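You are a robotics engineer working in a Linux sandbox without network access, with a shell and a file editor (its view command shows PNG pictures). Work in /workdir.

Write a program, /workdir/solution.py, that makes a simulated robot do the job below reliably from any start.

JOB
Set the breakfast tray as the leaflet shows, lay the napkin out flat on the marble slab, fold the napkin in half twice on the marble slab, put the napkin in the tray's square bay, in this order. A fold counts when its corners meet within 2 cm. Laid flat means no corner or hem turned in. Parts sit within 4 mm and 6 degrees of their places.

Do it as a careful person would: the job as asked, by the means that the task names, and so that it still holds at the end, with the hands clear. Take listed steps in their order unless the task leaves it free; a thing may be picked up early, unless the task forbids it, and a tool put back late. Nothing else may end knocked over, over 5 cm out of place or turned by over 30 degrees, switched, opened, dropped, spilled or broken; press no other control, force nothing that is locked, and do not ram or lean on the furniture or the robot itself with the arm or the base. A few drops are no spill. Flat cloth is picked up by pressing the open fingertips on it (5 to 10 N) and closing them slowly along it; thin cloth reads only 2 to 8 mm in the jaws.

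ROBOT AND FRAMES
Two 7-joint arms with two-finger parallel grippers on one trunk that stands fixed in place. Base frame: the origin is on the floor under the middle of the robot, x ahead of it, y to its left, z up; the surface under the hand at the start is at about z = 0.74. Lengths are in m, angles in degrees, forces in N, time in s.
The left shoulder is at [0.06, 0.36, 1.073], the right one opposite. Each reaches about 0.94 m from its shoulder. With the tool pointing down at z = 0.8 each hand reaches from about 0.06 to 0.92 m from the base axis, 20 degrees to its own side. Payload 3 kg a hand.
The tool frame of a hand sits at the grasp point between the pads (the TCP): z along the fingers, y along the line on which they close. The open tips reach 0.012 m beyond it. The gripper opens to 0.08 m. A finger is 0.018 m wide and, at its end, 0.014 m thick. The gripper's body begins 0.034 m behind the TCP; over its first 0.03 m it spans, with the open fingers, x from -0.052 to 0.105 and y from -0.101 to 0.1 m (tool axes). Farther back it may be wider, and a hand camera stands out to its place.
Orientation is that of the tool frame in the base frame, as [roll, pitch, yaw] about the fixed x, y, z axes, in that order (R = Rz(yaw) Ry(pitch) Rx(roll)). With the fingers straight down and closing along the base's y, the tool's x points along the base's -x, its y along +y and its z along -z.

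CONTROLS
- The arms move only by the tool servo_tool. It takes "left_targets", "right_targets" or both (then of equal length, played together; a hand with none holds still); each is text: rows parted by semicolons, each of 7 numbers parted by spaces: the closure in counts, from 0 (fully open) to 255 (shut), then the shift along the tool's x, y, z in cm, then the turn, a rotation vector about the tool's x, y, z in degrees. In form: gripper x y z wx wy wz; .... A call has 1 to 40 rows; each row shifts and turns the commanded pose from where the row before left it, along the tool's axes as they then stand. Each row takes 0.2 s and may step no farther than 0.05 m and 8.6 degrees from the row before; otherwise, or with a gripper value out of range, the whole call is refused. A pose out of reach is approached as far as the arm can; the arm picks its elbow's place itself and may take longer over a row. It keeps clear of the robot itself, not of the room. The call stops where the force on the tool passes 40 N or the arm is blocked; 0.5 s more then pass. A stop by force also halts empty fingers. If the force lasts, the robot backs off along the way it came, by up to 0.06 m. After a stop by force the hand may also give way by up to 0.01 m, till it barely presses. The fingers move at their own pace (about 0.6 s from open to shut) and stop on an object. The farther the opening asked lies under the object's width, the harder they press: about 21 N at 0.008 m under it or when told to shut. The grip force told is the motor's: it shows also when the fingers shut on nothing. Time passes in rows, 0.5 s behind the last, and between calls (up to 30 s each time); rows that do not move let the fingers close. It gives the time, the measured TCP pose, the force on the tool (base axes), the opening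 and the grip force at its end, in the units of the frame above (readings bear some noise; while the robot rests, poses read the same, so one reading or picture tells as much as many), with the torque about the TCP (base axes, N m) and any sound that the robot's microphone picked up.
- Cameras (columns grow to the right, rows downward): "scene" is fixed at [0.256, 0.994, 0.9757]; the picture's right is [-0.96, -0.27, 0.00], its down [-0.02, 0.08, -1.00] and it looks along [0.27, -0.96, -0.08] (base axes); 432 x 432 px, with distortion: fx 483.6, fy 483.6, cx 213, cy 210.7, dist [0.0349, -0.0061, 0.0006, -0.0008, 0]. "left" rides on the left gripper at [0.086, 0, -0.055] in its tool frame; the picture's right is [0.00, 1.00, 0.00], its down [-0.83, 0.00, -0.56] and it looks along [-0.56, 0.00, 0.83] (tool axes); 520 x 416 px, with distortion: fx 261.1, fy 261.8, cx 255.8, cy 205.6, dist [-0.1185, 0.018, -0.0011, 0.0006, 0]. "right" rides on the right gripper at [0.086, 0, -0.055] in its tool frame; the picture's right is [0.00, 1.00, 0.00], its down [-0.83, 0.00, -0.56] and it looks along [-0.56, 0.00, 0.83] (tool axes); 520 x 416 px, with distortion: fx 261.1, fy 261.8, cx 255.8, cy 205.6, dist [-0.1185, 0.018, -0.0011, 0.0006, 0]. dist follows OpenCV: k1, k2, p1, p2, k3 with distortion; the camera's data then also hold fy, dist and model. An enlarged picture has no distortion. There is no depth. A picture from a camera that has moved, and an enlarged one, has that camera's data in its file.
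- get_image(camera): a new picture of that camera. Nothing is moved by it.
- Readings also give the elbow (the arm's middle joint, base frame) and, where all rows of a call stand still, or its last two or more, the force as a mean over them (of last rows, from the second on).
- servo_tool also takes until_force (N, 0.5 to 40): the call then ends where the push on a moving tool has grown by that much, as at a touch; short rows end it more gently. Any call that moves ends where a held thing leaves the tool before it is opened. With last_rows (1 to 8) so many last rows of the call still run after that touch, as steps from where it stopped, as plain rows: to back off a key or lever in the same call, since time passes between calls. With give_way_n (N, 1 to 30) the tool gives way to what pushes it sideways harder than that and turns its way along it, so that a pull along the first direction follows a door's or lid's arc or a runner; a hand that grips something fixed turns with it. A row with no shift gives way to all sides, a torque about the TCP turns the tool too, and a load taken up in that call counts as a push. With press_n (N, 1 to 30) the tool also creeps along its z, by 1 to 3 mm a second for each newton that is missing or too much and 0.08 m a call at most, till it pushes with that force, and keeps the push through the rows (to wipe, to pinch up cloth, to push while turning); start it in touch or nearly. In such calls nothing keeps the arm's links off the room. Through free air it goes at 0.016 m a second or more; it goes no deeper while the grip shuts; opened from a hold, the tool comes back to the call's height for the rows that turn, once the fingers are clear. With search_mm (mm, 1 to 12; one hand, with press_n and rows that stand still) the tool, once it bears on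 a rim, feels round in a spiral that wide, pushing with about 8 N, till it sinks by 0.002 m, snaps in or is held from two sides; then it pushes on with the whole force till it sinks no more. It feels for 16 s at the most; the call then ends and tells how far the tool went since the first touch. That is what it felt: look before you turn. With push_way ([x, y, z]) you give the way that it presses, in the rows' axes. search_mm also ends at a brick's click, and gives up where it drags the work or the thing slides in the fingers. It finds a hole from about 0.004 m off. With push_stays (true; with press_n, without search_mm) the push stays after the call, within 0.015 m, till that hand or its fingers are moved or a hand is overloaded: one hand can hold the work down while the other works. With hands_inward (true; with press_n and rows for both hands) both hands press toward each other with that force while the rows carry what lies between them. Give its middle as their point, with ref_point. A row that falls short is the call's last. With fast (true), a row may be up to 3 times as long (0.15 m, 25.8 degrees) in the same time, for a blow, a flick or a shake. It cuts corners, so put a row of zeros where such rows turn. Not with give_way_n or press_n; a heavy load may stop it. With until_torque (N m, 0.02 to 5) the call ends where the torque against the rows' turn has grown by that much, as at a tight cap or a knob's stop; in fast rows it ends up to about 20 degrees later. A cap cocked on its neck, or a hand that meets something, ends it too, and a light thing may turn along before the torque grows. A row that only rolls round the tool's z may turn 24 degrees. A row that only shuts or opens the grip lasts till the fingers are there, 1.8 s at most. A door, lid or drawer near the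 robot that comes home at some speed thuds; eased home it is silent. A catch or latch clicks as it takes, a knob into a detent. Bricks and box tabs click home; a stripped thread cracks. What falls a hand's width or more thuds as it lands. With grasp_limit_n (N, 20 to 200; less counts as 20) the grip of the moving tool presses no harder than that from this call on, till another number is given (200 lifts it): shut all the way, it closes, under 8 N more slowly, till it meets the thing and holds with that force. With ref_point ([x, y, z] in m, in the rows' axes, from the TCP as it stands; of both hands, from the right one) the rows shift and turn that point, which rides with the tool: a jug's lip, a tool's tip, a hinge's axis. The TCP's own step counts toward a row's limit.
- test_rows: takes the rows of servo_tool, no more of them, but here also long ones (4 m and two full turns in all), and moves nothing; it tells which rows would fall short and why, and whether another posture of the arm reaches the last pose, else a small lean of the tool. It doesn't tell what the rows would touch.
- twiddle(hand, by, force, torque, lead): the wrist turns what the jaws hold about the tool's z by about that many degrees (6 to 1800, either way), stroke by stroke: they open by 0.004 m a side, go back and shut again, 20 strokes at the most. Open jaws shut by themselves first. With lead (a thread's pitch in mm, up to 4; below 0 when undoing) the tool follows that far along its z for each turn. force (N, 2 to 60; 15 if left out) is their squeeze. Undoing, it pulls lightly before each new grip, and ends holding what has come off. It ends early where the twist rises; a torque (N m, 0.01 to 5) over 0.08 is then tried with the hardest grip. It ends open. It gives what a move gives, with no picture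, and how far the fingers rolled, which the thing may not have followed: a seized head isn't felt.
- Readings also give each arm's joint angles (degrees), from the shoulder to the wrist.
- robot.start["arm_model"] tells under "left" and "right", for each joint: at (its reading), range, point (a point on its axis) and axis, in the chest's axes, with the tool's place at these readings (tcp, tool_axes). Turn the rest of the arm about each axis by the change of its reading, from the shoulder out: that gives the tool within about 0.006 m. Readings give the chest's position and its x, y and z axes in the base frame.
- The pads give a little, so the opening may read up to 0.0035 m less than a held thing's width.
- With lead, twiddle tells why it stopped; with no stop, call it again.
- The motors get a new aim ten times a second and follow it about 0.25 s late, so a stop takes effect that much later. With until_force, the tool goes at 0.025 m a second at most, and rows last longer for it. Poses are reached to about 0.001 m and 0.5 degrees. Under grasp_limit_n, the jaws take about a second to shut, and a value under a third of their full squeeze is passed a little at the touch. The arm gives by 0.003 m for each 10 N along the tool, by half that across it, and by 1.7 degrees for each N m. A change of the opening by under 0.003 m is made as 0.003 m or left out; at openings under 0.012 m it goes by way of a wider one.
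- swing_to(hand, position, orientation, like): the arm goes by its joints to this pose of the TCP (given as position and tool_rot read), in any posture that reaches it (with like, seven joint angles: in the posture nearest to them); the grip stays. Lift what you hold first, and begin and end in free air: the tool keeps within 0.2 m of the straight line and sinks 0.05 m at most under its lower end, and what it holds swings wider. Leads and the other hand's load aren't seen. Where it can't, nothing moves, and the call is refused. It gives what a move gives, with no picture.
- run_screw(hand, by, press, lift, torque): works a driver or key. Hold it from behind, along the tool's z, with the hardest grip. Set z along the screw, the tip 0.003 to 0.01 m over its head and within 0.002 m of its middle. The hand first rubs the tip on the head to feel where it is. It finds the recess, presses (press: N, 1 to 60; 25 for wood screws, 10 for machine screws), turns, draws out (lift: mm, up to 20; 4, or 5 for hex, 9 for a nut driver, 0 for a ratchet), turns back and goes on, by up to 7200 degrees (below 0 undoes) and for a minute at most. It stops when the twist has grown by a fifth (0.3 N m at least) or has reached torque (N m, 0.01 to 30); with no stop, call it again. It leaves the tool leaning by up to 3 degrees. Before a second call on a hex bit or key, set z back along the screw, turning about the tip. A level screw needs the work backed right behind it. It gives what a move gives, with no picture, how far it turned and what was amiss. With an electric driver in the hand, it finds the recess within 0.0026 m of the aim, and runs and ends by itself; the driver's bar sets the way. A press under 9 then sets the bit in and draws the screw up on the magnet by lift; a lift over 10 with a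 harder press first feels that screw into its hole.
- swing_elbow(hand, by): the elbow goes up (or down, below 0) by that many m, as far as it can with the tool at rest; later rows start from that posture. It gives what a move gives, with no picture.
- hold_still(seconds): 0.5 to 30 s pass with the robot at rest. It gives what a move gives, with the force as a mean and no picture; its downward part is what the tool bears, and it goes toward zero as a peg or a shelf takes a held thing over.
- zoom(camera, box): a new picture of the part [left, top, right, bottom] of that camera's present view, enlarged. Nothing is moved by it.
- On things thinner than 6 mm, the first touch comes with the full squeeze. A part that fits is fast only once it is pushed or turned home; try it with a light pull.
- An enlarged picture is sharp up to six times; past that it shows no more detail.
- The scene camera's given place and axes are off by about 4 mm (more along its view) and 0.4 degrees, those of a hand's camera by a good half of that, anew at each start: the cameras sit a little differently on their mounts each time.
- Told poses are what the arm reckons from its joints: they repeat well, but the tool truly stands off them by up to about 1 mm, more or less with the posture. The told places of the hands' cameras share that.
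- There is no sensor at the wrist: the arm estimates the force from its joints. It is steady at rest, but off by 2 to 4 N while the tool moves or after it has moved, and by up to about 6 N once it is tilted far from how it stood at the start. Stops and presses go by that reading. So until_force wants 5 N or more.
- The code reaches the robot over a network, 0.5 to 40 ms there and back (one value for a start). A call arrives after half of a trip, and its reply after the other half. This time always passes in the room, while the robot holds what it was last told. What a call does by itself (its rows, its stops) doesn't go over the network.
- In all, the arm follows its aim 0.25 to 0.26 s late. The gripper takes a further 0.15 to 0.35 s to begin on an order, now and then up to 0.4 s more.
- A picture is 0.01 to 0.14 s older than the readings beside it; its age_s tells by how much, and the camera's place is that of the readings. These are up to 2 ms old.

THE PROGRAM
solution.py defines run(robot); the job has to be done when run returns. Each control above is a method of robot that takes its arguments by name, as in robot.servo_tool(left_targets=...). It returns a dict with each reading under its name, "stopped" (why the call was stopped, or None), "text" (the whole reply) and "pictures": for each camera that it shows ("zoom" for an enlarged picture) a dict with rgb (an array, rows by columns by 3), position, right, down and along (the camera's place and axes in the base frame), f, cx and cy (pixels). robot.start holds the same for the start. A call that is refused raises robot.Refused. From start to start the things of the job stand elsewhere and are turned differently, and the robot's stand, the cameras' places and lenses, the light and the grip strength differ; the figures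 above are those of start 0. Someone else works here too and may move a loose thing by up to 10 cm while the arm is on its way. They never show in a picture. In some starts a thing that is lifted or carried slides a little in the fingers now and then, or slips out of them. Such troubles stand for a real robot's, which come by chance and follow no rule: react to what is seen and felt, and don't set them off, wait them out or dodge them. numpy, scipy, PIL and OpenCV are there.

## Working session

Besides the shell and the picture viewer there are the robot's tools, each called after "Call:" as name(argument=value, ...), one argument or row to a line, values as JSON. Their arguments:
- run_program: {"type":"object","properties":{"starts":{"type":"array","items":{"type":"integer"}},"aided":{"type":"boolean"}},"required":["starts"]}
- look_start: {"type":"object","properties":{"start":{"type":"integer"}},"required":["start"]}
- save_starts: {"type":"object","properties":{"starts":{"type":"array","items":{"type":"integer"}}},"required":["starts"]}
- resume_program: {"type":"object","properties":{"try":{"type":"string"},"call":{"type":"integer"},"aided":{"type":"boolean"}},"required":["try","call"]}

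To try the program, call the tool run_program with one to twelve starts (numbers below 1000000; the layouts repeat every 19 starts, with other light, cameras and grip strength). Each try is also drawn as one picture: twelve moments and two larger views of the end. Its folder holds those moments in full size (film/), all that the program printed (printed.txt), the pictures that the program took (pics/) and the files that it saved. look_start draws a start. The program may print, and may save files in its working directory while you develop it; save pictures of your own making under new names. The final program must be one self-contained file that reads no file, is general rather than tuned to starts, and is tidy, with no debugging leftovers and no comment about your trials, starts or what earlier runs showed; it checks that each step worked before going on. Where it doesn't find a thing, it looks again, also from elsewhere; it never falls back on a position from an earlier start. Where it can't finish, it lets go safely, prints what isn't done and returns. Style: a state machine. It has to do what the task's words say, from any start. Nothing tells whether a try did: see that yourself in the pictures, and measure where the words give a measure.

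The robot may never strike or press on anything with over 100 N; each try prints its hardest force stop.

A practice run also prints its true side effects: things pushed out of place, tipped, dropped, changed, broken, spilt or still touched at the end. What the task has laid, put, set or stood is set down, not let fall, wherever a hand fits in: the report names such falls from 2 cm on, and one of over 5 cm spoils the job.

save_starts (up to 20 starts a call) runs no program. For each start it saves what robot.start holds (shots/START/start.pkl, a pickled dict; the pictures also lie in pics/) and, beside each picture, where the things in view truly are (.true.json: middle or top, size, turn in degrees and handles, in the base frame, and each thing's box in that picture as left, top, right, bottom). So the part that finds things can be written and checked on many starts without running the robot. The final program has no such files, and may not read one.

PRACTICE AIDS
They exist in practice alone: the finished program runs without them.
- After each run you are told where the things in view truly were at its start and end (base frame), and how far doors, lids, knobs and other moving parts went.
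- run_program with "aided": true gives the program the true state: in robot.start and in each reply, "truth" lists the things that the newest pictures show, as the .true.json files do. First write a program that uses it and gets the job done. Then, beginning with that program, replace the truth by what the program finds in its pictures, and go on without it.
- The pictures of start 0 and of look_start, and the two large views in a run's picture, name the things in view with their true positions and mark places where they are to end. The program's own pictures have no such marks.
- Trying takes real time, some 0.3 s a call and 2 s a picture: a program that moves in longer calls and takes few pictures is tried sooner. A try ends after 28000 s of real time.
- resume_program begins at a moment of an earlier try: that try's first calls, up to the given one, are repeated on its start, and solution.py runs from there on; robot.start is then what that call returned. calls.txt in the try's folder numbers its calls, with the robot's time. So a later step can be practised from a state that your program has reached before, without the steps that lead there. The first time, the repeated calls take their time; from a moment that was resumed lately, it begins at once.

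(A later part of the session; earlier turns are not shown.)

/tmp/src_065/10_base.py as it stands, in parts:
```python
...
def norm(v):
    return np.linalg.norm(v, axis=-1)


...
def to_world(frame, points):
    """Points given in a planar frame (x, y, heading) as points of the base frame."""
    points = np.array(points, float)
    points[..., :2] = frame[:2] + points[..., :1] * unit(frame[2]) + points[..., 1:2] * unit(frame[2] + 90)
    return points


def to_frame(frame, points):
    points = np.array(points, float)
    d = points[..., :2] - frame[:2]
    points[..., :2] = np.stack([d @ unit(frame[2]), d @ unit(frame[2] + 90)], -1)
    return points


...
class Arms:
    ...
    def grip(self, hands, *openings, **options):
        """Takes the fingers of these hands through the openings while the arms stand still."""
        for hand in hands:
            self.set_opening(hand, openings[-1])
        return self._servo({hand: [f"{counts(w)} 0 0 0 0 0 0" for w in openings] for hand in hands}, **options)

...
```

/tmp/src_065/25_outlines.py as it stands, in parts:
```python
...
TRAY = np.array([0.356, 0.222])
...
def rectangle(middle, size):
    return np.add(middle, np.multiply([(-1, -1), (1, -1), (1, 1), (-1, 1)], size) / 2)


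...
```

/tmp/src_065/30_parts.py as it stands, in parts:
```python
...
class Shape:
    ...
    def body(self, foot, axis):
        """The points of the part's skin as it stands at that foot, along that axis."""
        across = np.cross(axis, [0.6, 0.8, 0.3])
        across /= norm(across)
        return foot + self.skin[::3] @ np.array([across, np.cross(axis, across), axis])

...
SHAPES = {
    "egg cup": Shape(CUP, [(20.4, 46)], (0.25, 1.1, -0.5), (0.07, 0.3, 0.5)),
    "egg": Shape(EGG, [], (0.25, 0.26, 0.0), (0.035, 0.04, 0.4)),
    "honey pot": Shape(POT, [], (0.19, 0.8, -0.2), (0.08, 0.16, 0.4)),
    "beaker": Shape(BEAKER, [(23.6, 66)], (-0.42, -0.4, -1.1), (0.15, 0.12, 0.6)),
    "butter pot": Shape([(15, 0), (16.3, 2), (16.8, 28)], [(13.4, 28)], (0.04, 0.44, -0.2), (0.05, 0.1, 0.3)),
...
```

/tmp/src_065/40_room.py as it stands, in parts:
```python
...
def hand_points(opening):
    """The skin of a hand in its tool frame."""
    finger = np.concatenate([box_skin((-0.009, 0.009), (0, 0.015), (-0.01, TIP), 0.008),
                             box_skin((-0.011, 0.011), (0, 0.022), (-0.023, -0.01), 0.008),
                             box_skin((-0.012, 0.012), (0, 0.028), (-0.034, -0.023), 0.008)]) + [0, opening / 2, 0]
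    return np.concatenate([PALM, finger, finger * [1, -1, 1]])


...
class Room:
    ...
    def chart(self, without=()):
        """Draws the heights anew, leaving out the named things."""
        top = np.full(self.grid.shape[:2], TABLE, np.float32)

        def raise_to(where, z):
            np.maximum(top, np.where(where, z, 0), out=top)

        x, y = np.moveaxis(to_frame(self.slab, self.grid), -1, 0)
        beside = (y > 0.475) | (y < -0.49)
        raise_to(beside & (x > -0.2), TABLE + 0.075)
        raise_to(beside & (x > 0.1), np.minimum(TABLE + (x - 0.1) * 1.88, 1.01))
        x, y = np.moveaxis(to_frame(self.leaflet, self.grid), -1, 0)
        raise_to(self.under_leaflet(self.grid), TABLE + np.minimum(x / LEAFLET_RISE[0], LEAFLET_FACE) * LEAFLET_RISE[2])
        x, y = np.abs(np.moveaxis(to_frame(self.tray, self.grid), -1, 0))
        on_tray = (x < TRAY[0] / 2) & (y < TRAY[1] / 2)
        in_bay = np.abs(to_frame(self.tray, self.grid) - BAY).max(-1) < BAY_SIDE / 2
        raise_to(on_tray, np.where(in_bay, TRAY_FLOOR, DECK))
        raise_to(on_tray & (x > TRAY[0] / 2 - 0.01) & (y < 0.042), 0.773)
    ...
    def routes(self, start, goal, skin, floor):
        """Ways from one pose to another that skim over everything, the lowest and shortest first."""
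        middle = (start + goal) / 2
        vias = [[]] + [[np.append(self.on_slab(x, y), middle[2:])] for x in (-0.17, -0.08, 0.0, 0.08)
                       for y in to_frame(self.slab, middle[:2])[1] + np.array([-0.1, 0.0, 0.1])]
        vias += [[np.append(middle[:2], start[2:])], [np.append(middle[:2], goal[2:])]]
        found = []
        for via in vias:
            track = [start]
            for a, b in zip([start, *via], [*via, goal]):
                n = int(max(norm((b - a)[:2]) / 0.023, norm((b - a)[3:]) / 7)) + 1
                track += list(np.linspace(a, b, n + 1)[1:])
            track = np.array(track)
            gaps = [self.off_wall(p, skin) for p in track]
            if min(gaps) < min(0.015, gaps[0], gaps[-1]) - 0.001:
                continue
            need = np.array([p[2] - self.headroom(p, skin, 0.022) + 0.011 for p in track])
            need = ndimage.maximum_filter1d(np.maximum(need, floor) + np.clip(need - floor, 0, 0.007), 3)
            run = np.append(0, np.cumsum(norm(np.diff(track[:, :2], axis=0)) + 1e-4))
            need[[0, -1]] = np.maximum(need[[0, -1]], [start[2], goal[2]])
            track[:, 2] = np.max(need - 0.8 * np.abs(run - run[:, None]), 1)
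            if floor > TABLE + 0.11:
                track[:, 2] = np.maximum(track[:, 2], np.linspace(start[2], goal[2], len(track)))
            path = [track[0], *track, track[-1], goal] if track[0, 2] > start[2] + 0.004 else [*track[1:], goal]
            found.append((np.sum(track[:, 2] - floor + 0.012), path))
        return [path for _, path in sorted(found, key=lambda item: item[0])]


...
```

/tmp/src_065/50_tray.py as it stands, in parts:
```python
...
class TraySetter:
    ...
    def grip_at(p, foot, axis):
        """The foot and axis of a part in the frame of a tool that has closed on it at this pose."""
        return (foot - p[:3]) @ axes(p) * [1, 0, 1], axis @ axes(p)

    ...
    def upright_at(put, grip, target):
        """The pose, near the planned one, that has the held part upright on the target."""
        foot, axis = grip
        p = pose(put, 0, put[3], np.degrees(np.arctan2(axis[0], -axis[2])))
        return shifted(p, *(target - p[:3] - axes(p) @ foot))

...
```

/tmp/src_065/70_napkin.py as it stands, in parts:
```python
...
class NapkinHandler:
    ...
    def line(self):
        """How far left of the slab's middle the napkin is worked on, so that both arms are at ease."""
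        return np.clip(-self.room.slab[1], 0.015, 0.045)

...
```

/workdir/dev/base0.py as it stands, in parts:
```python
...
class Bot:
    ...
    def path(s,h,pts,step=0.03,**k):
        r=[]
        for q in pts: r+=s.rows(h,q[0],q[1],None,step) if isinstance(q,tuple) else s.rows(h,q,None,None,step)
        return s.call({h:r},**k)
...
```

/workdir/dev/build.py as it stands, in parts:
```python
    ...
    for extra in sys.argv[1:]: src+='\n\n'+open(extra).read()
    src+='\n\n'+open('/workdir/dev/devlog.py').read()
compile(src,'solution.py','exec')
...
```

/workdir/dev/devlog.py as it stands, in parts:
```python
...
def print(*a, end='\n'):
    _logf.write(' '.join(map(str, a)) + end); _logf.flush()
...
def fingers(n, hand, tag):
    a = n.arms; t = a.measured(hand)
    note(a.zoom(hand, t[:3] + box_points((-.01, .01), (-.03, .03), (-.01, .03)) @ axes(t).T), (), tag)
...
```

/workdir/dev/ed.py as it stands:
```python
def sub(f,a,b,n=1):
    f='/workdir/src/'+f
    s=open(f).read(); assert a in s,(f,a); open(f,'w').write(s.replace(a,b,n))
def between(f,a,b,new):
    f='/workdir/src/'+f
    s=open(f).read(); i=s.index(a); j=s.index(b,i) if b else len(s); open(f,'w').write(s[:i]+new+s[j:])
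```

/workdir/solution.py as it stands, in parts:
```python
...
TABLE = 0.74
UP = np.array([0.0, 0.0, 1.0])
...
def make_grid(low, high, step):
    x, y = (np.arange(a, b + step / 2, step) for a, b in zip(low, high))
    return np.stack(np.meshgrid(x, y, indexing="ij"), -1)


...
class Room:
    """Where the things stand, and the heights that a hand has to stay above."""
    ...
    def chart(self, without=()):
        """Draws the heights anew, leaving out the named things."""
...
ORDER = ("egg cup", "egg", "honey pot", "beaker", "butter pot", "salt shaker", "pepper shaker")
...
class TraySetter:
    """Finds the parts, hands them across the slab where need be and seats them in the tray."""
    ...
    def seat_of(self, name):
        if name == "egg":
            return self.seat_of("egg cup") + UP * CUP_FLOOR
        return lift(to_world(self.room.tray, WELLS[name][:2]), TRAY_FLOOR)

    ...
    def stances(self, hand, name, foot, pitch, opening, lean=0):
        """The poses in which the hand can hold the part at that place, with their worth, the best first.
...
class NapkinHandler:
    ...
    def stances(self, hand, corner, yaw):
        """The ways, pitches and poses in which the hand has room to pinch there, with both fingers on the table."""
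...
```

```bash
cd /workdir; cat > /tmp/p402.py <<'EOF'
import sys; sys.path.insert(0,'/workdir')
import numpy as np
np.set_printoptions(precision=3,suppress=True,linewidth=200)
from solution import *
class A: pass
cell=A(); cell.room=Room(); cell.arms=A(); cell.park=lambda h:0
room=cell.room
room.slab=np.array([.595,-.01,0]); room.tray=np.array([.626,-.409,0]); room.leaflet=np.array([.757,-.005,-1])
s=TraySetter(cell)
for n in ORDER[:-1]:
    s.seated.append(n); room.parts[n]=(s.seat_of(n),UP)
room.parts['pepper shaker']=(np.array([.506,-.149,TABLE]),UP)
room.napkin=make_grid((.45,-.05),(.67,.16),.003).reshape(-1,2)
name='pepper shaker'
print(s.seat_of(name))
for dx in (0,.002,.004,.006):
  room.slab=np.array([.595,-.01+dx,0])
  room.chart(without=[name])
  for pitch in (0,12,24,36,-12,-24):
    print(dx,pitch,[(round(w,2),p[3]) for w,p in s.stances('right',name,s.seat_of(name),pitch,.04)[:4]], len(s.stances('right',name,room.parts[name][0],pitch,.048)))
EOF
python3 /tmp/p402.py
```

```text
[ 0.693 -0.479  0.747]
0 0 [] 20
0 12 [] 20
0 24 [] 20
0 36 [] 12
0 -12 [] 20
0 -24 [] 18
0.002 0 [] 20
0.002 12 [] 20
0.002 24 [] 20
0.002 36 [] 12
0.002 -12 [] 20
0.002 -24 [] 18
0.004 0 [] 20
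0.004 12 [] 20
0.004 24 [] 20
0.004 36 [] 12
0.004 -12 [] 20
0.004 -24 [] 18
0.006 0 [] 20
0.006 12 [] 20
0.006 24 [] 20
0.006 36 [] 12
0.006 -12 [] 20
0.006 -24 [] 18
```

```bash
cd /workdir; cat > /tmp/rect.py <<'EOF'
import sys,json,cv2,numpy as np
def load(p):
    j=json.load(open(p+'.json')); im=cv2.imread(p+'.png'); return j,im
def proj(j,P):
    A=np.array([j['right'],j['down'],j['along']]).T
    d=(P-np.array(j['position']))@A; x,y=d[...,0]/d[...,2],d[...,1]/d[...,2]
    k=j.get('dist',[0]*5); r2=x*x+y*y; s=1+k[0]*r2+k[1]*r2*r2
    return np.stack([x*s*j['f']+j['cx'],y*s*j.get('fy',j['f'])+j['cy']],-1).astype(np.float32)
def rect(p,x0,x1,y0,y1,z=.74,s=.001):
    j,im=load(p); X,Y=np.meshgrid(np.arange(x1,x0,-s),np.arange(y1,y0,-s),indexing='ij')
    o=cv2.remap(im,proj(j,np.stack([X,Y,0*X+z],-1)),None,cv2.INTER_CUBIC)
    for y in np.arange(np.ceil(y0*20)/20,y1,.05):
        c=int((y1-y)/s); cv2.line(o,(c,0),(c,8),(0,255,0)); cv2.putText(o,'%.2f'%y,(c-16,20),0,.35,(0,255,0))
    for x in np.arange(np.ceil(x0*20)/20,x1,.05):
        c=int((x1-x)/s); cv2.line(o,(0,c),(8,c),(0,255,0)); cv2.putText(o,'%.2f'%x,(10,c+4),0,.35,(0,255,0))
    return o
if __name__=='__main__':
    d='/workdir/runs/065_start402/pics/'
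    a=np.hstack([rect(d+n+'_right',.4,.95,-.75,-.25) for n in('387','390')])
    b=np.hstack([cv2.imread(d+n+'_right.png')[:, :500] for n in('387','393')])
    cv2.imwrite('/tmp/a.png',np.vstack([a[:,:1000],b]))
EOF
python3 /tmp/rect.py; grep -rho '"name": "[^"]*"' shots/*/ 2>/dev/null | sort | uniq -c | sort -rn | head -60
```

```text
     84 "name": "fat ball"
     57 "name": "yellow egg cup"
     57 "name": "tray's square bay"
     57 "name": "small honey pot"
     57 "name": "salt shaker"
     57 "name": "pepper shaker"
     57 "name": "napkin"
     57 "name": "boiled egg"
     57 "name": "blue coffee beaker"
     54 "name": "marble slab"
     54 "name": "green butter pot"
     51 "name": "breakfast tray"
     48 "name": "wooden egg rest"
     36 "name": "red feeder roof"
     36 "name": "breakfast leaflet"
     18 "name": "short roof peg"
     12 "name": "cork stopper"
     12 "name": "clear sight tube"
      9 "name": "level float"
      6 "name": "joinery board"
      6 "name": "feeder floor"
      3 "name": "slotted plant pot"
```

View /tmp/a.png

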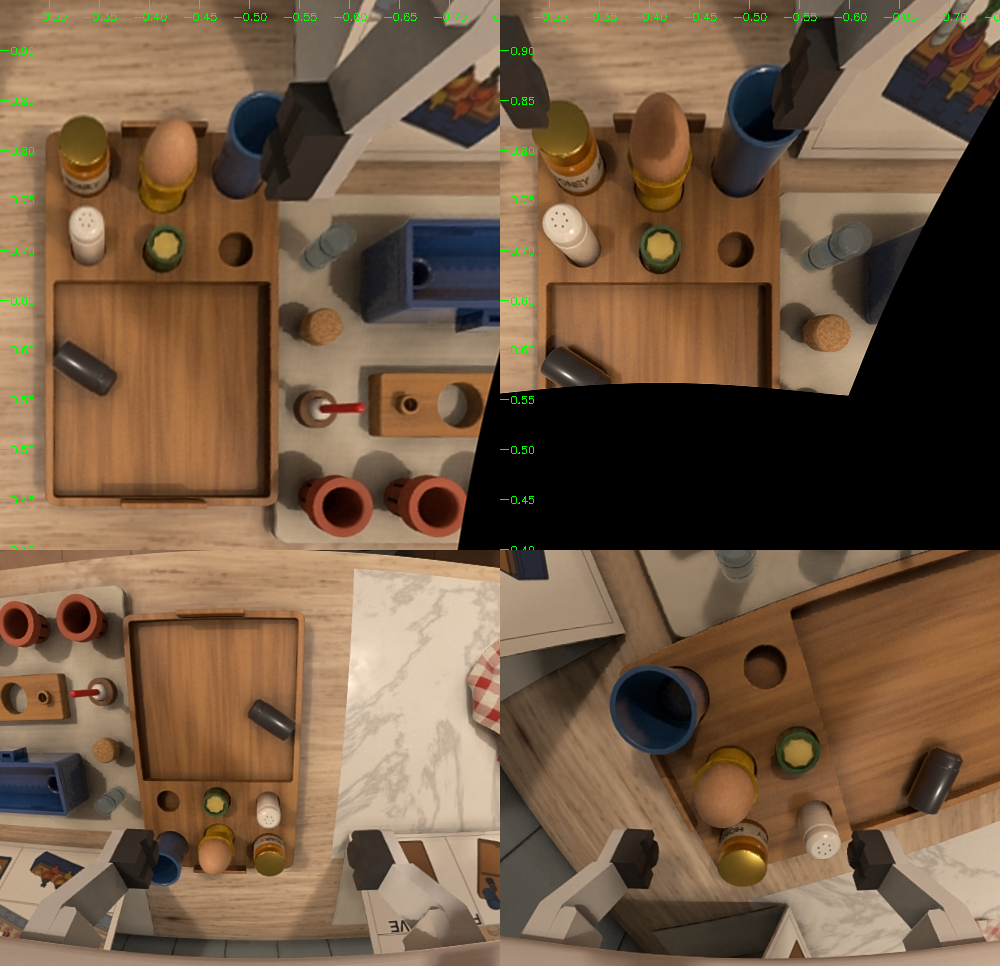

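```bash
cd /workdir; cat > /tmp/r2.py <<'EOF'
import sys; sys.path.insert(0,'/tmp')
from rect import *
d='/workdir/runs/065_start402/pics/'
ims=[]
for n in '004 069 078 093 102 115 118 178 185 223 232 277 285 325 330 378'.split():
    o=rect(d+n+'_right',.4,.85,-.6,-.2,s=.002); cv2.putText(o,n,(120,215),0,.6,(0,255,255),2); ims.append(o)
cv2.imwrite('/tmp/a.png',np.vstack([np.hstack(ims[:8]),np.hstack(ims[8:])]))
EOF
python3 /tmp/r2.py
```

```text
(no output)
```

View /tmp/a.png

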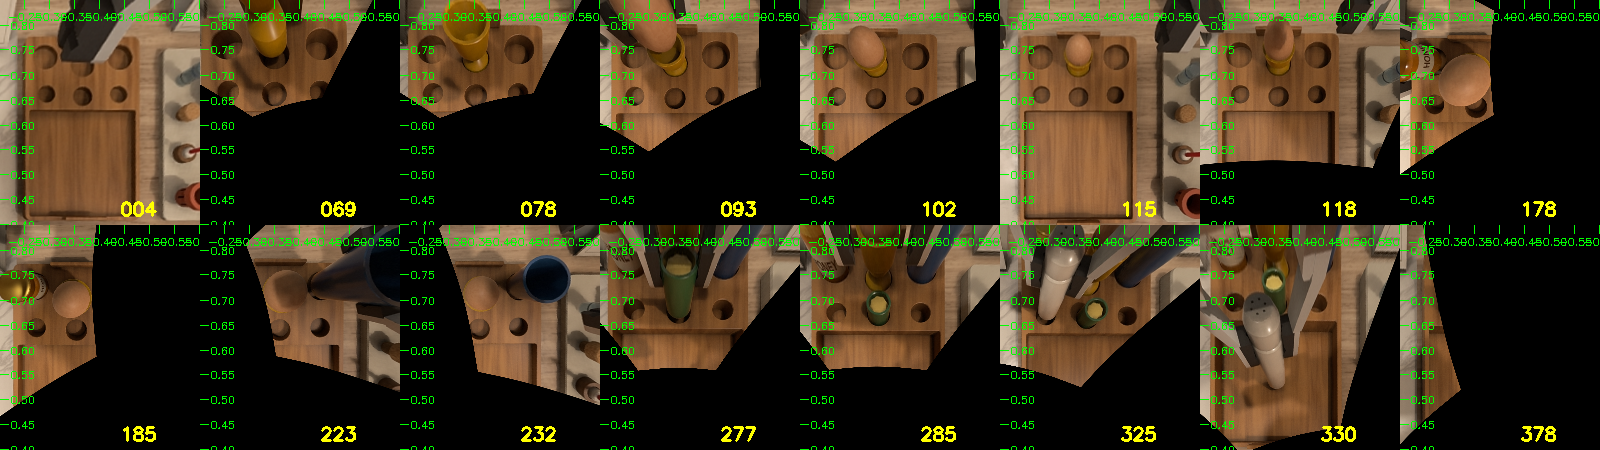

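```bash
cd /workdir; cat runs/065_start402/printed.txt | head -4 | cut -c1-150; awk '{printf "%s:%s:%s ", $1, int($2), substr($4,1,5)} NR%14==0{print ""}' runs/065_start402/calls.txt | sed -n '19,24p'; python3 - <<'EOF'
import cv2,numpy as np,json
d='/workdir/runs/065_start402/pics/'
ims=[]
for n in '315 319 325 330 338 341 345 354 378 380 387 390'.split():
    o=cv2.resize(cv2.imread(d+n+'_right.png'),(390,312)); cv2.putText(o,n,(10,25),0,.7,(0,255,255),2); ims.append(o)
    print(n,np.round(json.load(open(d+n+'_right.json'))['position'],3))
cv2.imwrite('/tmp/a.png',np.vstack([np.hstack(ims[i:i+4]) for i in (0,4,8)]))
EOF
```

```text
Trouble while seating a part: the honey pot is not where it was.
Trouble while seating a part: the right hand was stopped on its way (stopped in row 19 (right hand): the held thing left the tool; the commanded pose 
Trouble while seating a part: no hand can get at the pepper shaker.
Trouble while seating a part: no hand can get at the pepper shaker.
253:370:test_ 254:374:servo 255:374:test_ 256:374:test_ 257:379:servo 258:379:get_i 259:382:servo 260:383:servo 261:383:get_i 262:384:servo 263:384:test_ 264:391:servo 265:391:get_i 266:392:servo 
267:394:servo 268:395:servo 269:397:servo 270:397:test_ 271:405:servo 272:406:swing 273:406:test_ 274:406:test_ 275:411:servo 276:412:swing 277:412:get_i 278:416:servo 279:416:servo 280:416:get_i 
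281:418:servo 282:418:test_ 283:421:servo 284:421:get_i 285:422:servo 286:423:servo 287:424:servo 288:425:servo 289:426:servo 290:426:get_i 291:426:test_ 292:427:test_ 293:430:servo 294:430:get_i 
295:430:servo 296:432:servo 297:434:servo 298:435:servo 299:435:test_ 300:436:test_ 301:437:servo 302:437:get_i 303:441:servo 304:441:servo 305:441:get_i 306:443:servo 307:443:test_ 308:446:servo 
309:446:get_i 310:447:servo 311:448:servo 312:449:servo 313:449:servo 314:451:servo 315:452:servo 316:454:servo 317:454:get_i 318:455:test_ 319:459:servo 320:460:test_ 321:460:test_ 322:464:servo 
323:464:get_i 324:467:servo 325:467:get_i 326:468:servo 327:468:test_ 328:475:servo 329:475:get_i 330:476:servo 331:477:servo 332:478:servo 333:480:servo 334:480:test_ 335:488:servo 336:489:swing 
315 [ 0.446 -0.209  0.838]
319 [ 0.573 -0.262  0.863]
325 [ 0.572 -0.264  0.862]
330 [ 0.438 -0.378  0.856]
338 [ 0.438 -0.377  0.9  ]
341 [ 0.439 -0.377  0.846]
345 [ 0.573 -0.263  0.863]
354 [ 0.571 -0.263  0.9  ]
378 [ 0.445 -0.208  0.892]
380 [ 0.445 -0.204  0.838]
387 [ 0.535 -0.355  1.088]
390 [ 0.614 -0.407  0.953]
```

View /tmp/a.png

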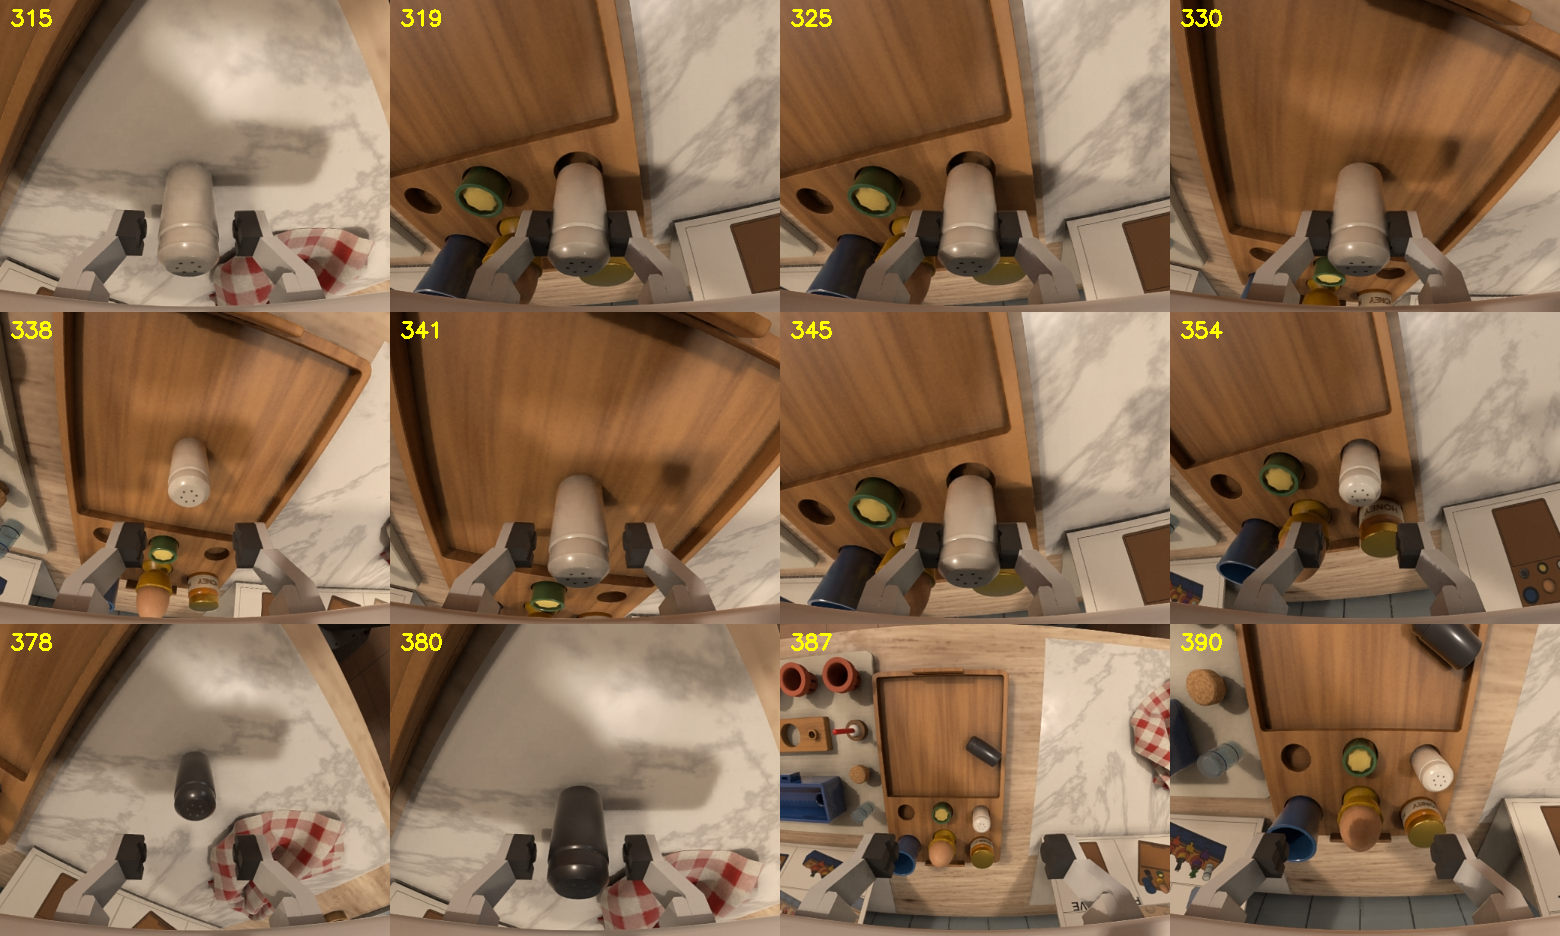

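```bash
cd /workdir; python3 - <<'EOF'
import glob,re,numpy as np
for f in sorted(glob.glob('runs/0[0-9][0-9]_start*/log.txt')):
    L=open(f).read()
    for m in re.finditer(r'in hand (.*?) \[(.*?)\] (\S+) (\S+)',L):
        try: s,u=float(m[3]),float(m[4])
        except: continue
        v=[float(x) for x in m[2].split()]
        if s>u+.2 and np.hypot(v[0],v[1])>4: print(f.split('/')[1],m[1],v,s,u)
    T=[np.array([float(x) for x in m.split()]) for m in re.findall(r'^  tray \[(.*?)\]',L,re.M)]
    if T and np.linalg.norm(T[0][:2]-T[-1][:2])>.012: print('TRAY',f,T[0],T[-1])
    for m in re.finditer(r'Trouble while (seat|stand).*(left the tool|slipped).*',L): print('   slip',f.split('/')[1],m[0][:110])
EOF
cat >> /tmp/p402.py <<'EOF'
print('----')
room.slab=np.array([.595,-.01,0]); room.tray=np.array([.588,-.356,0])
for n in ORDER[:-1]: room.parts[n]=(s.seat_of(n),UP)
room.parts[name]=(np.array([.505,-.147,TABLE]),UP)
cell.arms.reaches=lambda p:True
plan=s.plan('right',name,[s.seat_of(name)]); print(plan)
foot=room.parts.pop(name)[0]; room.chart(); grip=s.grip_at(plan.take,foot,UP); shape=SHAPES[name]
skin=np.concatenate([hand_points(.03),shape.body(*grip),[grip[0]]])
for p in room.routes(plan.take,s.upright_at(plan.put,grip,s.seat_of(name)+UP*.018),skin,TABLE+.055)[0]:
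    print(p, np.round((p[2]-.044-TABLE)*1000))
EOF
python3 /tmp/p402.py | sed -n '/----/,$p'
```

```text
TRAY runs/042_start191/log.txt [ 0.5869 -0.4072  0.3636] [ 0.549  -0.4069  0.5031]
   slip 042_start192 Trouble while seating a part: the right hand was stopped on its way (stopped in row 6 (right hand): the held t
042_start200 honey pot [0.6, 11.1, 0.0] 0.85 0.58
   slip 042_start200 Trouble while seating a part: the right hand was stopped on its way (stopped in row 7 (right hand): the held t
042_start201 beaker [-1.2, 9.6, 0.9] 0.72 0.44
042_start201 beaker [-0.9, 9.0, -1.35] 0.71 0.49
   slip 055_start197 Trouble while seating a part: the right hand was stopped on its way (stopped in row 24 (right hand): the held 
   slip 055_start199 Trouble while standing a fallen part up: the left hand was stopped on its way (stopped in row 4 (left hand): t
   slip 055_start200 Trouble while seating a part: the right hand was stopped on its way (stopped in row 7 (right hand): the held t
059_start307 salt shaker [4.8, 3.6, 18.45] 0.61 0.36
TRAY runs/059_start307/log.txt [ 0.5877 -0.3568  0.3336] [ 0.6045 -0.4098  0.2552]
   slip 059_start309 Trouble while seating a part: the right hand was stopped on its way (stopped in row 5 (right hand): the held t
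   slip 059_start309 Trouble while seating a part: the right hand was stopped on its way (stopped in row 4 (right hand): the held t
   slip 059_start309 Trouble while standing a fallen part up: the right hand was stopped on its way (stopped in row 3 (right hand):
TRAY runs/059_start311/log.txt [ 0.5888 -0.4061  0.4033] [ 0.5193 -0.407   0.3644]
062_start312 egg [3.0, 12.0, 0.0] 0.6 0.29
062_start312 egg [3.6, 11.4, 1.2] 0.64 0.26
   slip 062_start312 Trouble while seating a part: the left hand was stopped on its way (stopped in row 7 (left hand): the held thi
   slip 062_start312 Trouble while seating a part: the right hand was stopped on its way (stopped in row 3 (right hand): the held t
   slip 062_start341 Trouble while seating a part: the right hand was stopped on its way (stopped in row 7 (right hand): the held t
   slip 062_start342 Trouble while seating a part: the left hand was stopped on its way (stopped in row 8 (left hand): the held thi
064_start361 beaker [0.0, 9.0, 0.0] 0.77 0.45
   slip 064_start373 Trouble while seating a part: the right hand was stopped on its way (stopped in row 7 (right hand): the held t
----
Plan(hand='right', take=array([ 0.505, -0.147,  0.784, 45.   , -0.   ,  0.   ]), opening=np.float64(0.048), put=array([ 0.655, -0.426,  0.791, 15.   , -0.   ,  0.   ]), target=array([ 0.655, -0.426,  0.747]))
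[ 0.505 -0.147  0.795 45.    -0.     0.   ] 11.0
[ 0.505 -0.147  0.795 45.    -0.     0.   ] 11.0
[ 0.512 -0.167  0.8   43.75   0.     0.   ] 16.0
[ 0.52  -0.187  0.817 42.5    0.     0.   ] 33.0
[ 0.527 -0.207  0.819 41.25   0.     0.   ] 35.0
[ 0.535 -0.227  0.819 40.     0.     0.   ] 35.0
[ 0.542 -0.247  0.819 38.75   0.     0.   ] 35.0
[ 0.55  -0.267  0.819 37.5    0.     0.   ] 35.0
[ 0.557 -0.287  0.819 36.25   0.     0.   ] 35.0
[ 0.565 -0.307  0.819 35.     0.     0.   ] 35.0
[ 0.573 -0.327  0.809 33.75   0.     0.   ] 25.0
[ 0.58  -0.347  0.817 32.5    0.     0.   ] 33.0
[ 0.587 -0.367  0.819 31.25   0.     0.   ] 35.0
[ 0.595 -0.386  0.819 30.     0.     0.   ] 35.0
[ 0.61  -0.396  0.819 26.25   0.     0.   ] 35.0
[ 0.625 -0.406  0.819 22.5    0.     0.   ] 35.0
[ 0.64  -0.416  0.819 18.75   0.     0.   ] 35.0
[ 0.655 -0.426  0.819 15.     0.     0.   ] 35.0
[ 0.655 -0.426  0.819 15.     0.     0.   ] 35.0
[ 0.655 -0.426  0.809 15.     0.     0.   ] 25.0
```

```bash
cd /workdir; for r in 059_start307 059_start311 042_start191; do echo "#### $r"; grep -E "Trouble|^  tray|in hand|^  lower|^  plan|^  grip|TRAYMOVED" runs/$r/log.txt | cut -c1-190 | awk '/^  tray/{n=split($0,a,/[][ ]+/); x=a[3]; y=a[4]; if(px!="" && (x-px)^2+(y-py)^2>1e-4 && !done){for(i=NR-7;i<NR;i++)print L[i]; print; done=1; c=5; next} px=x;py=y} {L[NR]=$0} c>0{print;c--} /Trouble/{T=T"\n   T:"$0} END{print T}'; done; grep -c "is not where it was" runs/0[4-6]*/log.txt | grep -v ":0" | tr '\n' ' '
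```

```text
#### 059_start307
  lower [-1.7036 -0.2071  0.2012 -0.3996  0.2655  0.171 ] [-0.6  0.2  0.8] stopped in row 7 (left hand): the force on the tool changed by as much as was asked; the commanded pose now lies on
  plan right salt shaker -0.24 [ 0.5054 -0.1509  0.784  45.     -0.      0.    ] [  0.6545  -0.2861   0.791  -15.      -0.       0.    ] False
  grip 0.0291 25.2
  in hand salt shaker [ 4.8   3.6  18.45] 0.61 0.36
  tray [ 0.5955 -0.3502  0.1256] 0.11 1.0
Trouble while seating a part: the tray is not where it was.
Trouble while putting a held part aside: the right hand was stopped on its way (stopped in row 4 (right hand): the held thing left the tool; the commanded pose is now the measured one).
  tray [ 0.6054 -0.4091  0.1824] 0.74 1.0
  tray [ 0.6049 -0.4098  0.2575] 0.87 1.0
  tray [ 0.6047 -0.41    0.2575] 0.77 1.0
  tray [ 0.6049 -0.4098  0.2725] 0.78 1.0
Trouble while standing a fallen part up: the salt shaker is not where it seemed to be.
  tray [ 0.6053 -0.4091  0.2725] 0.78 1.0

   T:Trouble while seating a part: the egg is not where it was.
   T:Trouble while seating a part: the egg is not where it was.
   T:Trouble while seating a part: the tray is not where it was.
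   T:Trouble while putting a held part aside: the right hand was stopped on its way (stopped in row 4 (right hand): the held thing left the tool; the commanded pose is now the measured one).
   T:Trouble while standing a fallen part up: the salt shaker is not where it seemed to be.
   T:Trouble while standing a fallen part up: no hand can get at the fallen salt shaker.
   T:Trouble while standing a fallen part up: the salt shaker is not where it seemed to be.
   T:Trouble while standing a fallen part up: no hand can get at the fallen salt shaker.
   T:Trouble while standing a fallen part up: no hand can get at the fallen salt shaker.
   T:Trouble while standing a fallen part up: the salt shaker is not where it seemed to be.
   T:Trouble while standing a fallen part up: the salt shaker is not where it seemed to be.
   T:Trouble while standing a fallen part up: no hand can get at the fallen salt shaker.
   T:Trouble while standing a fallen part up: no hand can get at the fallen salt shaker.
   T:Trouble while standing a fallen part up: no hand can get at the fallen salt shaker.
   T:Trouble while standing a fallen part up: the salt shaker is not where it seemed to be.
#### 059_start311
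  in hand pepper shaker [4.5  7.5  0.45] 0.63 0.58
  tray [ 0.5883 -0.4067  0.5133] 0.86 1.0
  lower [ 0.5742 -0.1754 -0.2006 -0.0007 -0.1932 -0.0518] [-0.3  1.   1.3] stopped in row 8 (right hand): the force on the tool changed by as much as was asked; the commanded pose now lies o
  tray [ 0.5887 -0.4063  0.5754] 0.74 1.0
  tray [ 0.5887 -0.4068  0.377 ] 0.81 1.0
Trouble while folding the napkin: the napkin's end was not well caught.
  tray [ 0.5886 -0.406   0.541 ] 0.74 1.0
  tray [ 0.5507 -0.4066  0.6031] 0.58 1.0
  tray [ 0.5509 -0.4068  0.2569] 0.71 1.0
  tray [ 0.552  -0.4068  0.4552] 0.68 1.0
  tray [ 0.5522 -0.4073  0.7437] 0.58 1.0
Trouble while standing a fallen part up: the egg is not where it seemed to be.
  tray [ 0.5887 -0.4057  0.7164] 0.5 1.0

   T:Trouble while folding the napkin: the napkin's end was not well caught.
   T:Trouble while standing a fallen part up: the egg is not where it seemed to be.
   T:Trouble while standing a fallen part up: the fingers did not close on the egg.
   T:Trouble while standing a fallen part up: no hand can get at the fallen egg.
   T:Trouble while standing a fallen part up: no hand can get at the fallen egg.
   T:Trouble while standing a fallen part up: the fingers did not close on the egg.
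   T:Trouble while checking the tray: the tray is nowhere to be seen.
   T:Trouble while standing a fallen part up: the fingers did not close on the egg.
   T:Trouble while standing a fallen part up: no hand can get at the fallen egg.
   T:Trouble while seating a part: the fingers did not close on the egg.
   T:Trouble while standing a fallen part up: the fingers did not close on the egg.
   T:Trouble while standing a fallen part up: the egg is not where it seemed to be.
   T:Trouble while checking the tray: the tray is nowhere to be seen.
   T:Trouble while checking the tray: the tray is nowhere to be seen.
   T:Trouble while checking the tray: the tray is nowhere to be seen.
   T:Trouble while checking the tray: the tray is nowhere to be seen.
   T:Trouble while checking the tray: the tray is nowhere to be seen.
   T:Trouble while checking the tray: the tray is nowhere to be seen.
   T:Trouble while checking the tray: the tray is nowhere to be seen.
#### 042_start191
  tray [ 0.5877 -0.4068  0.4544] 0.8 1.0
  lower [-0.8086 -0.8924  0.      0.3003  0.4381 -0.0875] [-0.9 -0.8  0.2] stopped in row 8 (right hand): the force on the tool changed by as much as was asked; the commanded pose now lies o
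  tray [ 0.5888 -0.4067  0.3526] 0.69 1.0
  tray [ 0.5883 -0.4069  0.3526] 0.79 1.0
  tray [ 0.5883 -0.4071  0.1873] 0.66 1.0
Trouble while laying the napkin flat: a corner of the napkin was not caught.
  tray [ 0.5879 -0.4065  0.3512] 0.73 1.0
  tray [ 0.5477 -0.4065  0.2146] 0.56 1.0
  tray [ 0.5466 -0.4067  0.0493] 0.67 1.0
  tray [ 0.5496 -0.4074  0.2146] 0.67 1.0
  tray [ 0.549  -0.4069  0.5031] 0.56 1.0

   T:Trouble while laying the napkin flat: a corner of the napkin was not caught.
runs/042_start207/log.txt:1 runs/055_start194/log.txt:1 runs/055_start195/log.txt:1 runs/055_start201/log.txt:1 runs/059_start300/log.txt:14 runs/059_start301/log.txt:2 runs/059_start304/log.txt:1 runs/059_start306/log.txt:11 runs/059_start307/log.txt:3 runs/059_start310/log.txt:5 runs/062_start313/log.txt:1 runs/062_start314/log.txt:1 runs/062_start318/log.txt:1 runs/062_start319/log.txt:1 runs/062_start341/log.txt:1 runs/062_start344/log.txt:1 runs/064_start361/log.txt:1 runs/064_start366/log.txt:1 runs/064_start367/log.txt:1 runs/064_start370/log.txt:1 runs/064_start373/log.txt:1 
```

```bash
cd /workdir; ls runs/059_start307 | grep -i salt | tr '\n' ' '; python3 - <<'EOF'
import pickle,glob,cv2,numpy as np,re
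fs=sorted(glob.glob('/workdir/runs/059_start307/*salt shaker.pkl'),key=lambda f:int(re.search(r'(\d+)_salt',f)[1]))[:8]
ims=[]
for f in fs:
    d=pickle.load(open(f,'rb')); o=d['pic']['rgb'][...,::-1].copy(); cv2.putText(o,f.split('/')[-1][:9],(10,25),0,.7,(0,255,255),2); ims.append(o); print(f.split('/')[-1],np.round(d['tool'],3),d['opening'])
cv2.imwrite('/tmp/a.png',np.hstack(ims[-3:] if len(ims)<7 else ims[3:6]))
EOF
grep -n -B12 -A3 "in hand salt shaker \[ 4.8" runs/059_start307/log.txt | cut -c1-170
```

```text
down147_salt shaker.pkl down150_salt shaker.pkl held148_salt shaker.pkl hover146_salt shaker.pkl hover149_salt shaker.pkl ly153_salt shaker_0.pkl ly153_salt shaker_1.pkl ly153_salt shaker_2.pkl ly153_salt shaker_3.pkl ly155_salt shaker_0.pkl ly155_salt shaker_1.pkl ly157_salt shaker_0.pkl ly157_salt shaker_1.pkl ly157_salt shaker_2.pkl ly157_salt shaker_3.pkl ly159_salt shaker_0.pkl ly159_salt shaker_1.pkl ly161_salt shaker_0.pkl ly161_salt shaker_1.pkl ly163_salt shaker_0.pkl ly163_salt shaker_1.pkl ly163_salt shaker_2.pkl ly163_salt shaker_3.pkl ly165_salt shaker_0.pkl ly165_salt shaker_1.pkl ly165_salt shaker_2.pkl ly167_salt shaker_0.pkl ly167_salt shaker_1.pkl ly169_salt shaker_0.pkl ly169_salt shaker_1.pkl ly171_salt shaker_0.pkl ly171_salt shaker_1.pkl ly173_salt shaker_0.pkl ly173_salt shaker_1.pkl ly173_salt shaker_2.pkl seat151_salt shaker.pkl hover146_salt shaker.pkl [  0.413   0.415   0.839 -89.6    -0.099  -0.101] 0.0477
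down147_salt shaker.pkl [  0.413   0.415   0.784 -90.1    -0.1    -0.1  ] 0.0477
held148_salt shaker.pkl [  0.503  -0.151   0.795 -75.4     0.459   0.223] 0.0293
hover149_salt shaker.pkl [ 0.505 -0.15   0.837 44.901 -0.354 -0.07 ] 0.0483
down150_salt shaker.pkl [ 0.504 -0.151  0.784 44.9    0.071  0.071] 0.0483
seat151_salt shaker.pkl [  0.655  -0.285   0.81  -15.3     0.456  -0.228] 0.0274
208-salt shaker
209-  plan left salt shaker -0.9 [  0.4134   0.4153   0.784  -90.      -0.       0.    ] [  0.5054  -0.1509   0.784  -75.      -0.       0.    ] False
210-  hover salt shaker [0.413  0.4141 0.74  ] [-0.4 -1.2  0. ] 1.0
211-  down salt shaker [-0.15  0.4   0.  ] 0.76
212-  grip 0.0293 24.9
213-  in hand salt shaker [ 0.  -0.6  0.9] 0.51 0.51
214-  lower [-1.7036 -0.2071  0.2012 -0.3996  0.2655  0.171 ] [-0.6  0.2  0.8] stopped in row 7 (left hand): the force on the tool changed by as much as was asked; the co
215-  elbow left [10.8, -29.8, -37.3, 143.2, -19.3, 62.8, -13.1] 678.1 -> [-18.9, -24.0, -10.0, 143.8, -4.1, 60.1, -25.5] 679.5 [-0.2 -0.2  0.9 -0.  -0.1 -0. ]
216-  plan right salt shaker -0.24 [ 0.5054 -0.1509  0.784  45.     -0.      0.    ] [  0.6545  -0.2861   0.791  -15.      -0.       0.    ] False
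217-  hover salt shaker [ 0.5042 -0.1513  0.74  ] [-1.2 -0.4  0. ] 0.98
218-  down salt shaker [0.2  0.35 0.  ] 0.61
219-  grip 0.0291 25.2
220:  in hand salt shaker [ 4.8   3.6  18.45] 0.61 0.36
221-  tray [ 0.5955 -0.3502  0.1256] 0.11 1.0
222-Trouble while seating a part: the tray is not where it was.
223-== FREE_PART 693.9
```

View /tmp/a.png

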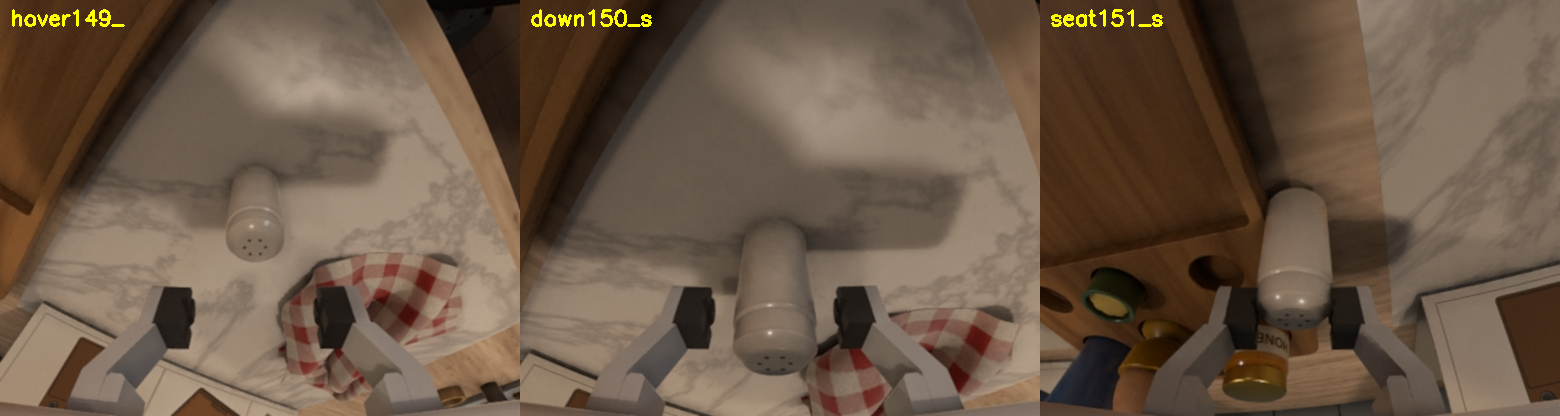

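```bash
cd /workdir; python3 - <<'EOF'
import sys; sys.path.insert(0,'/workdir/dev')
from ed import *
R='40_room.py'
sub(R,'''        beside = (y > 0.475) | (y < -0.49)
''','''        tray_side = to_frame(self.slab, to_world(self.tray, rectangle((0, 0), TRAY)))[:, 1].min()
        beside = (y > 0.475) | (y < min(-0.49, tray_side - 0.012))
''')
sub(R,'''        """Ways from one pose to another that skim over everything, the lowest and shortest first."""
        middle = (start + goal) / 2
''','''        """Ways from one pose to another that skim over everything, the lowest and shortest first.

        A way that runs low is for carrying a part. It leaves room over things for that to slide down in the fingers.
        """
        middle, low = (start + goal) / 2, floor < TABLE + 0.11
''')
sub(R,'''            need = ndimage.maximum_filter1d(np.maximum(need, floor) + np.clip(need - floor, 0, 0.007), 3)
''','''            spare = np.clip(need - floor, 0, 0.016 if low else 0.007)
            need = ndimage.maximum_filter1d(np.maximum(need, floor) + spare, 3)
''')
sub(R,'''            if floor > TABLE + 0.11:
''','''            if not low:
''')
EOF
grep -n "travel(" src/*.py | cut -c1-160; python3 dev/build.py final; python3 /tmp/p402.py | awk 'NR<8 || NR>19'; ls runs/065_start410/pics | grep png | sort -n | tr '\n' ' ' | sed 's/.png//g; s/_right/r/g; s/_left/l/g; s/_zoom/z/g'
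```

```text
src/40_room.py:158:    def travel(self, hand, goal, skin=None, floor=CRUISE, first_try=True):
src/40_room.py:172:                return not stopped or self.travel(hand, goal, skin, floor, first_try=False)
src/40_room.py:180:            if not self.travel(hand, goal):
src/40_room.py:205:            if self.room.clearance(p, hand_points(OPEN)) > 0.02 and self.travel(hand, p):
src/50_tray.py:241:        if not self.cell.travel(hand, hover):
src/50_tray.py:283:        if not self.cell.travel(hand, goal, skin, TABLE + GRIP_HEIGHT[name] + 0.011):
src/55_fallen.py:125:        if not self.cell.travel(hand, shifted(take, dz=SHAPES[name].radius + 0.03)):
src/70_napkin.py:111:            if self.cell.travel(hand, viewpoint(room.on_slab(x + 0.09, y), distance, 0, slant)):
src/70_napkin.py:279:            if self.cell.travel(hand, at_height(p, HOVER)) and self.arms.reaches({hand: [p]}):
src/70_napkin.py:346:        if not self.cell.travel(hand, at_height(first, HOVER)):
src/70_napkin.py:384:                if not self.cell.travel(hand, at_height(first, HOVER)):
src/70_napkin.py:532:        if not (self.cell.travel("right", at_height(middle, HOVER)) and self.pinch("right", middle)):
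src/70_napkin.py:607:                if self.cell.travel(hand, at_height(start, HOVER)):
2714 lines
[ 0.693 -0.479  0.747]
0 0 [(np.float64(-2.02), np.float64(0.0)), (np.float64(-2.56), np.float64(180.0))] 20
0 12 [(np.float64(-2.81), np.float64(165.0)), (np.float64(-2.86), np.float64(180.0))] 20
0 24 [] 20
0 36 [] 12
0 -12 [(np.float64(-2.32), np.float64(0.0)), (np.float64(-2.37), np.float64(-15.0))] 20
0 -24 [] 18
0.006 0 [(np.float64(-2.02), np.float64(0.0)), (np.float64(-2.56), np.float64(180.0))] 20
0.006 12 [(np.float64(-2.81), np.float64(165.0)), (np.float64(-2.86), np.float64(180.0))] 20
0.006 24 [] 20
0.006 36 [] 12
0.006 -12 [(np.float64(-2.32), np.float64(0.0)), (np.float64(-2.37), np.float64(-15.0))] 20
0.006 -24 [] 18
----
Plan(hand='right', take=array([ 0.505, -0.147,  0.784, 45.   , -0.   ,  0.   ]), opening=np.float64(0.048), put=array([ 0.655, -0.426,  0.791, 15.   , -0.   ,  0.   ]), target=array([ 0.655, -0.426,  0.747]))
[ 0.505 -0.147  0.795 45.    -0.     0.   ] 11.0
[ 0.505 -0.147  0.795 45.    -0.     0.   ] 11.0
[ 0.512 -0.167  0.809 43.75   0.     0.   ] 25.0
[ 0.52  -0.187  0.826 42.5    0.     0.   ] 42.0
[ 0.527 -0.207  0.828 41.25   0.     0.   ] 44.0
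[ 0.535 -0.227  0.828 40.     0.     0.   ] 44.0
[ 0.542 -0.247  0.828 38.75   0.     0.   ] 44.0
[ 0.55  -0.267  0.828 37.5    0.     0.   ] 44.0
[ 0.557 -0.287  0.828 36.25   0.     0.   ] 44.0
[ 0.565 -0.307  0.828 35.     0.     0.   ] 44.0
[ 0.573 -0.327  0.811 33.75   0.     0.   ] 27.0
[ 0.58  -0.347  0.826 32.5    0.     0.   ] 42.0
[ 0.587 -0.367  0.828 31.25   0.     0.   ] 44.0
[ 0.595 -0.386  0.828 30.     0.     0.   ] 44.0
[ 0.61  -0.396  0.828 26.25   0.     0.   ] 44.0
[ 0.625 -0.406  0.828 22.5    0.     0.   ] 44.0
[ 0.64  -0.416  0.828 18.75   0.     0.   ] 44.0
[ 0.655 -0.426  0.828 15.     0.     0.   ] 44.0
[ 0.655 -0.426  0.828 15.     0.     0.   ] 44.0
[ 0.655 -0.426  0.809 15.     0.     0.   ] 25.0
000l 000r 000_scene 004r 006r 009r 013r 017r 021r 028l 031l 036l 040l 043l 047l 050l 059r 062r 067r 076r 082r 088r 093r 102r 109l 113l 118l 130r 134r 138r 147r 152r 155r 160r 168r 174r 177r 183r 190r 197r 200r 205r 213r 218r 221r 226r 233r 236r 239r 242r 243z 261l 280z 299z 330z 352z 374z 392z 423z 443z 459z 474z 486l 487r 490l 491r 498z 518z 529z 546z 558l 559r 562l 563r 570z 585z 594z 597r 614z 617r 620r 624r 
```

```bash
cd /workdir; cat > /tmp/r3.py <<'EOF'
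import sys; sys.path.insert(0,'/tmp')
from rect import *
d='/workdir/runs/065_start410/pics/'
ims=[]
for n in '423 443 474 498 518 570 585'.split():
    o=rect(d+n+'_zoom',.3,.7,-.28,.12,s=.001); cv2.putText(o,n,(330,385),0,.6,(0,255,255),2); ims.append(o)
ims.append(rect(d+'614_zoom',.36,.56,-.55,-.35,z=.75,s=.0005))
cv2.imwrite('/tmp/a.png',np.vstack([np.hstack([i[:400,:400] for i in ims[k:k+4]]) for k in (0,4)]))
EOF
python3 /tmp/r3.py
```

```text
(no output)
```

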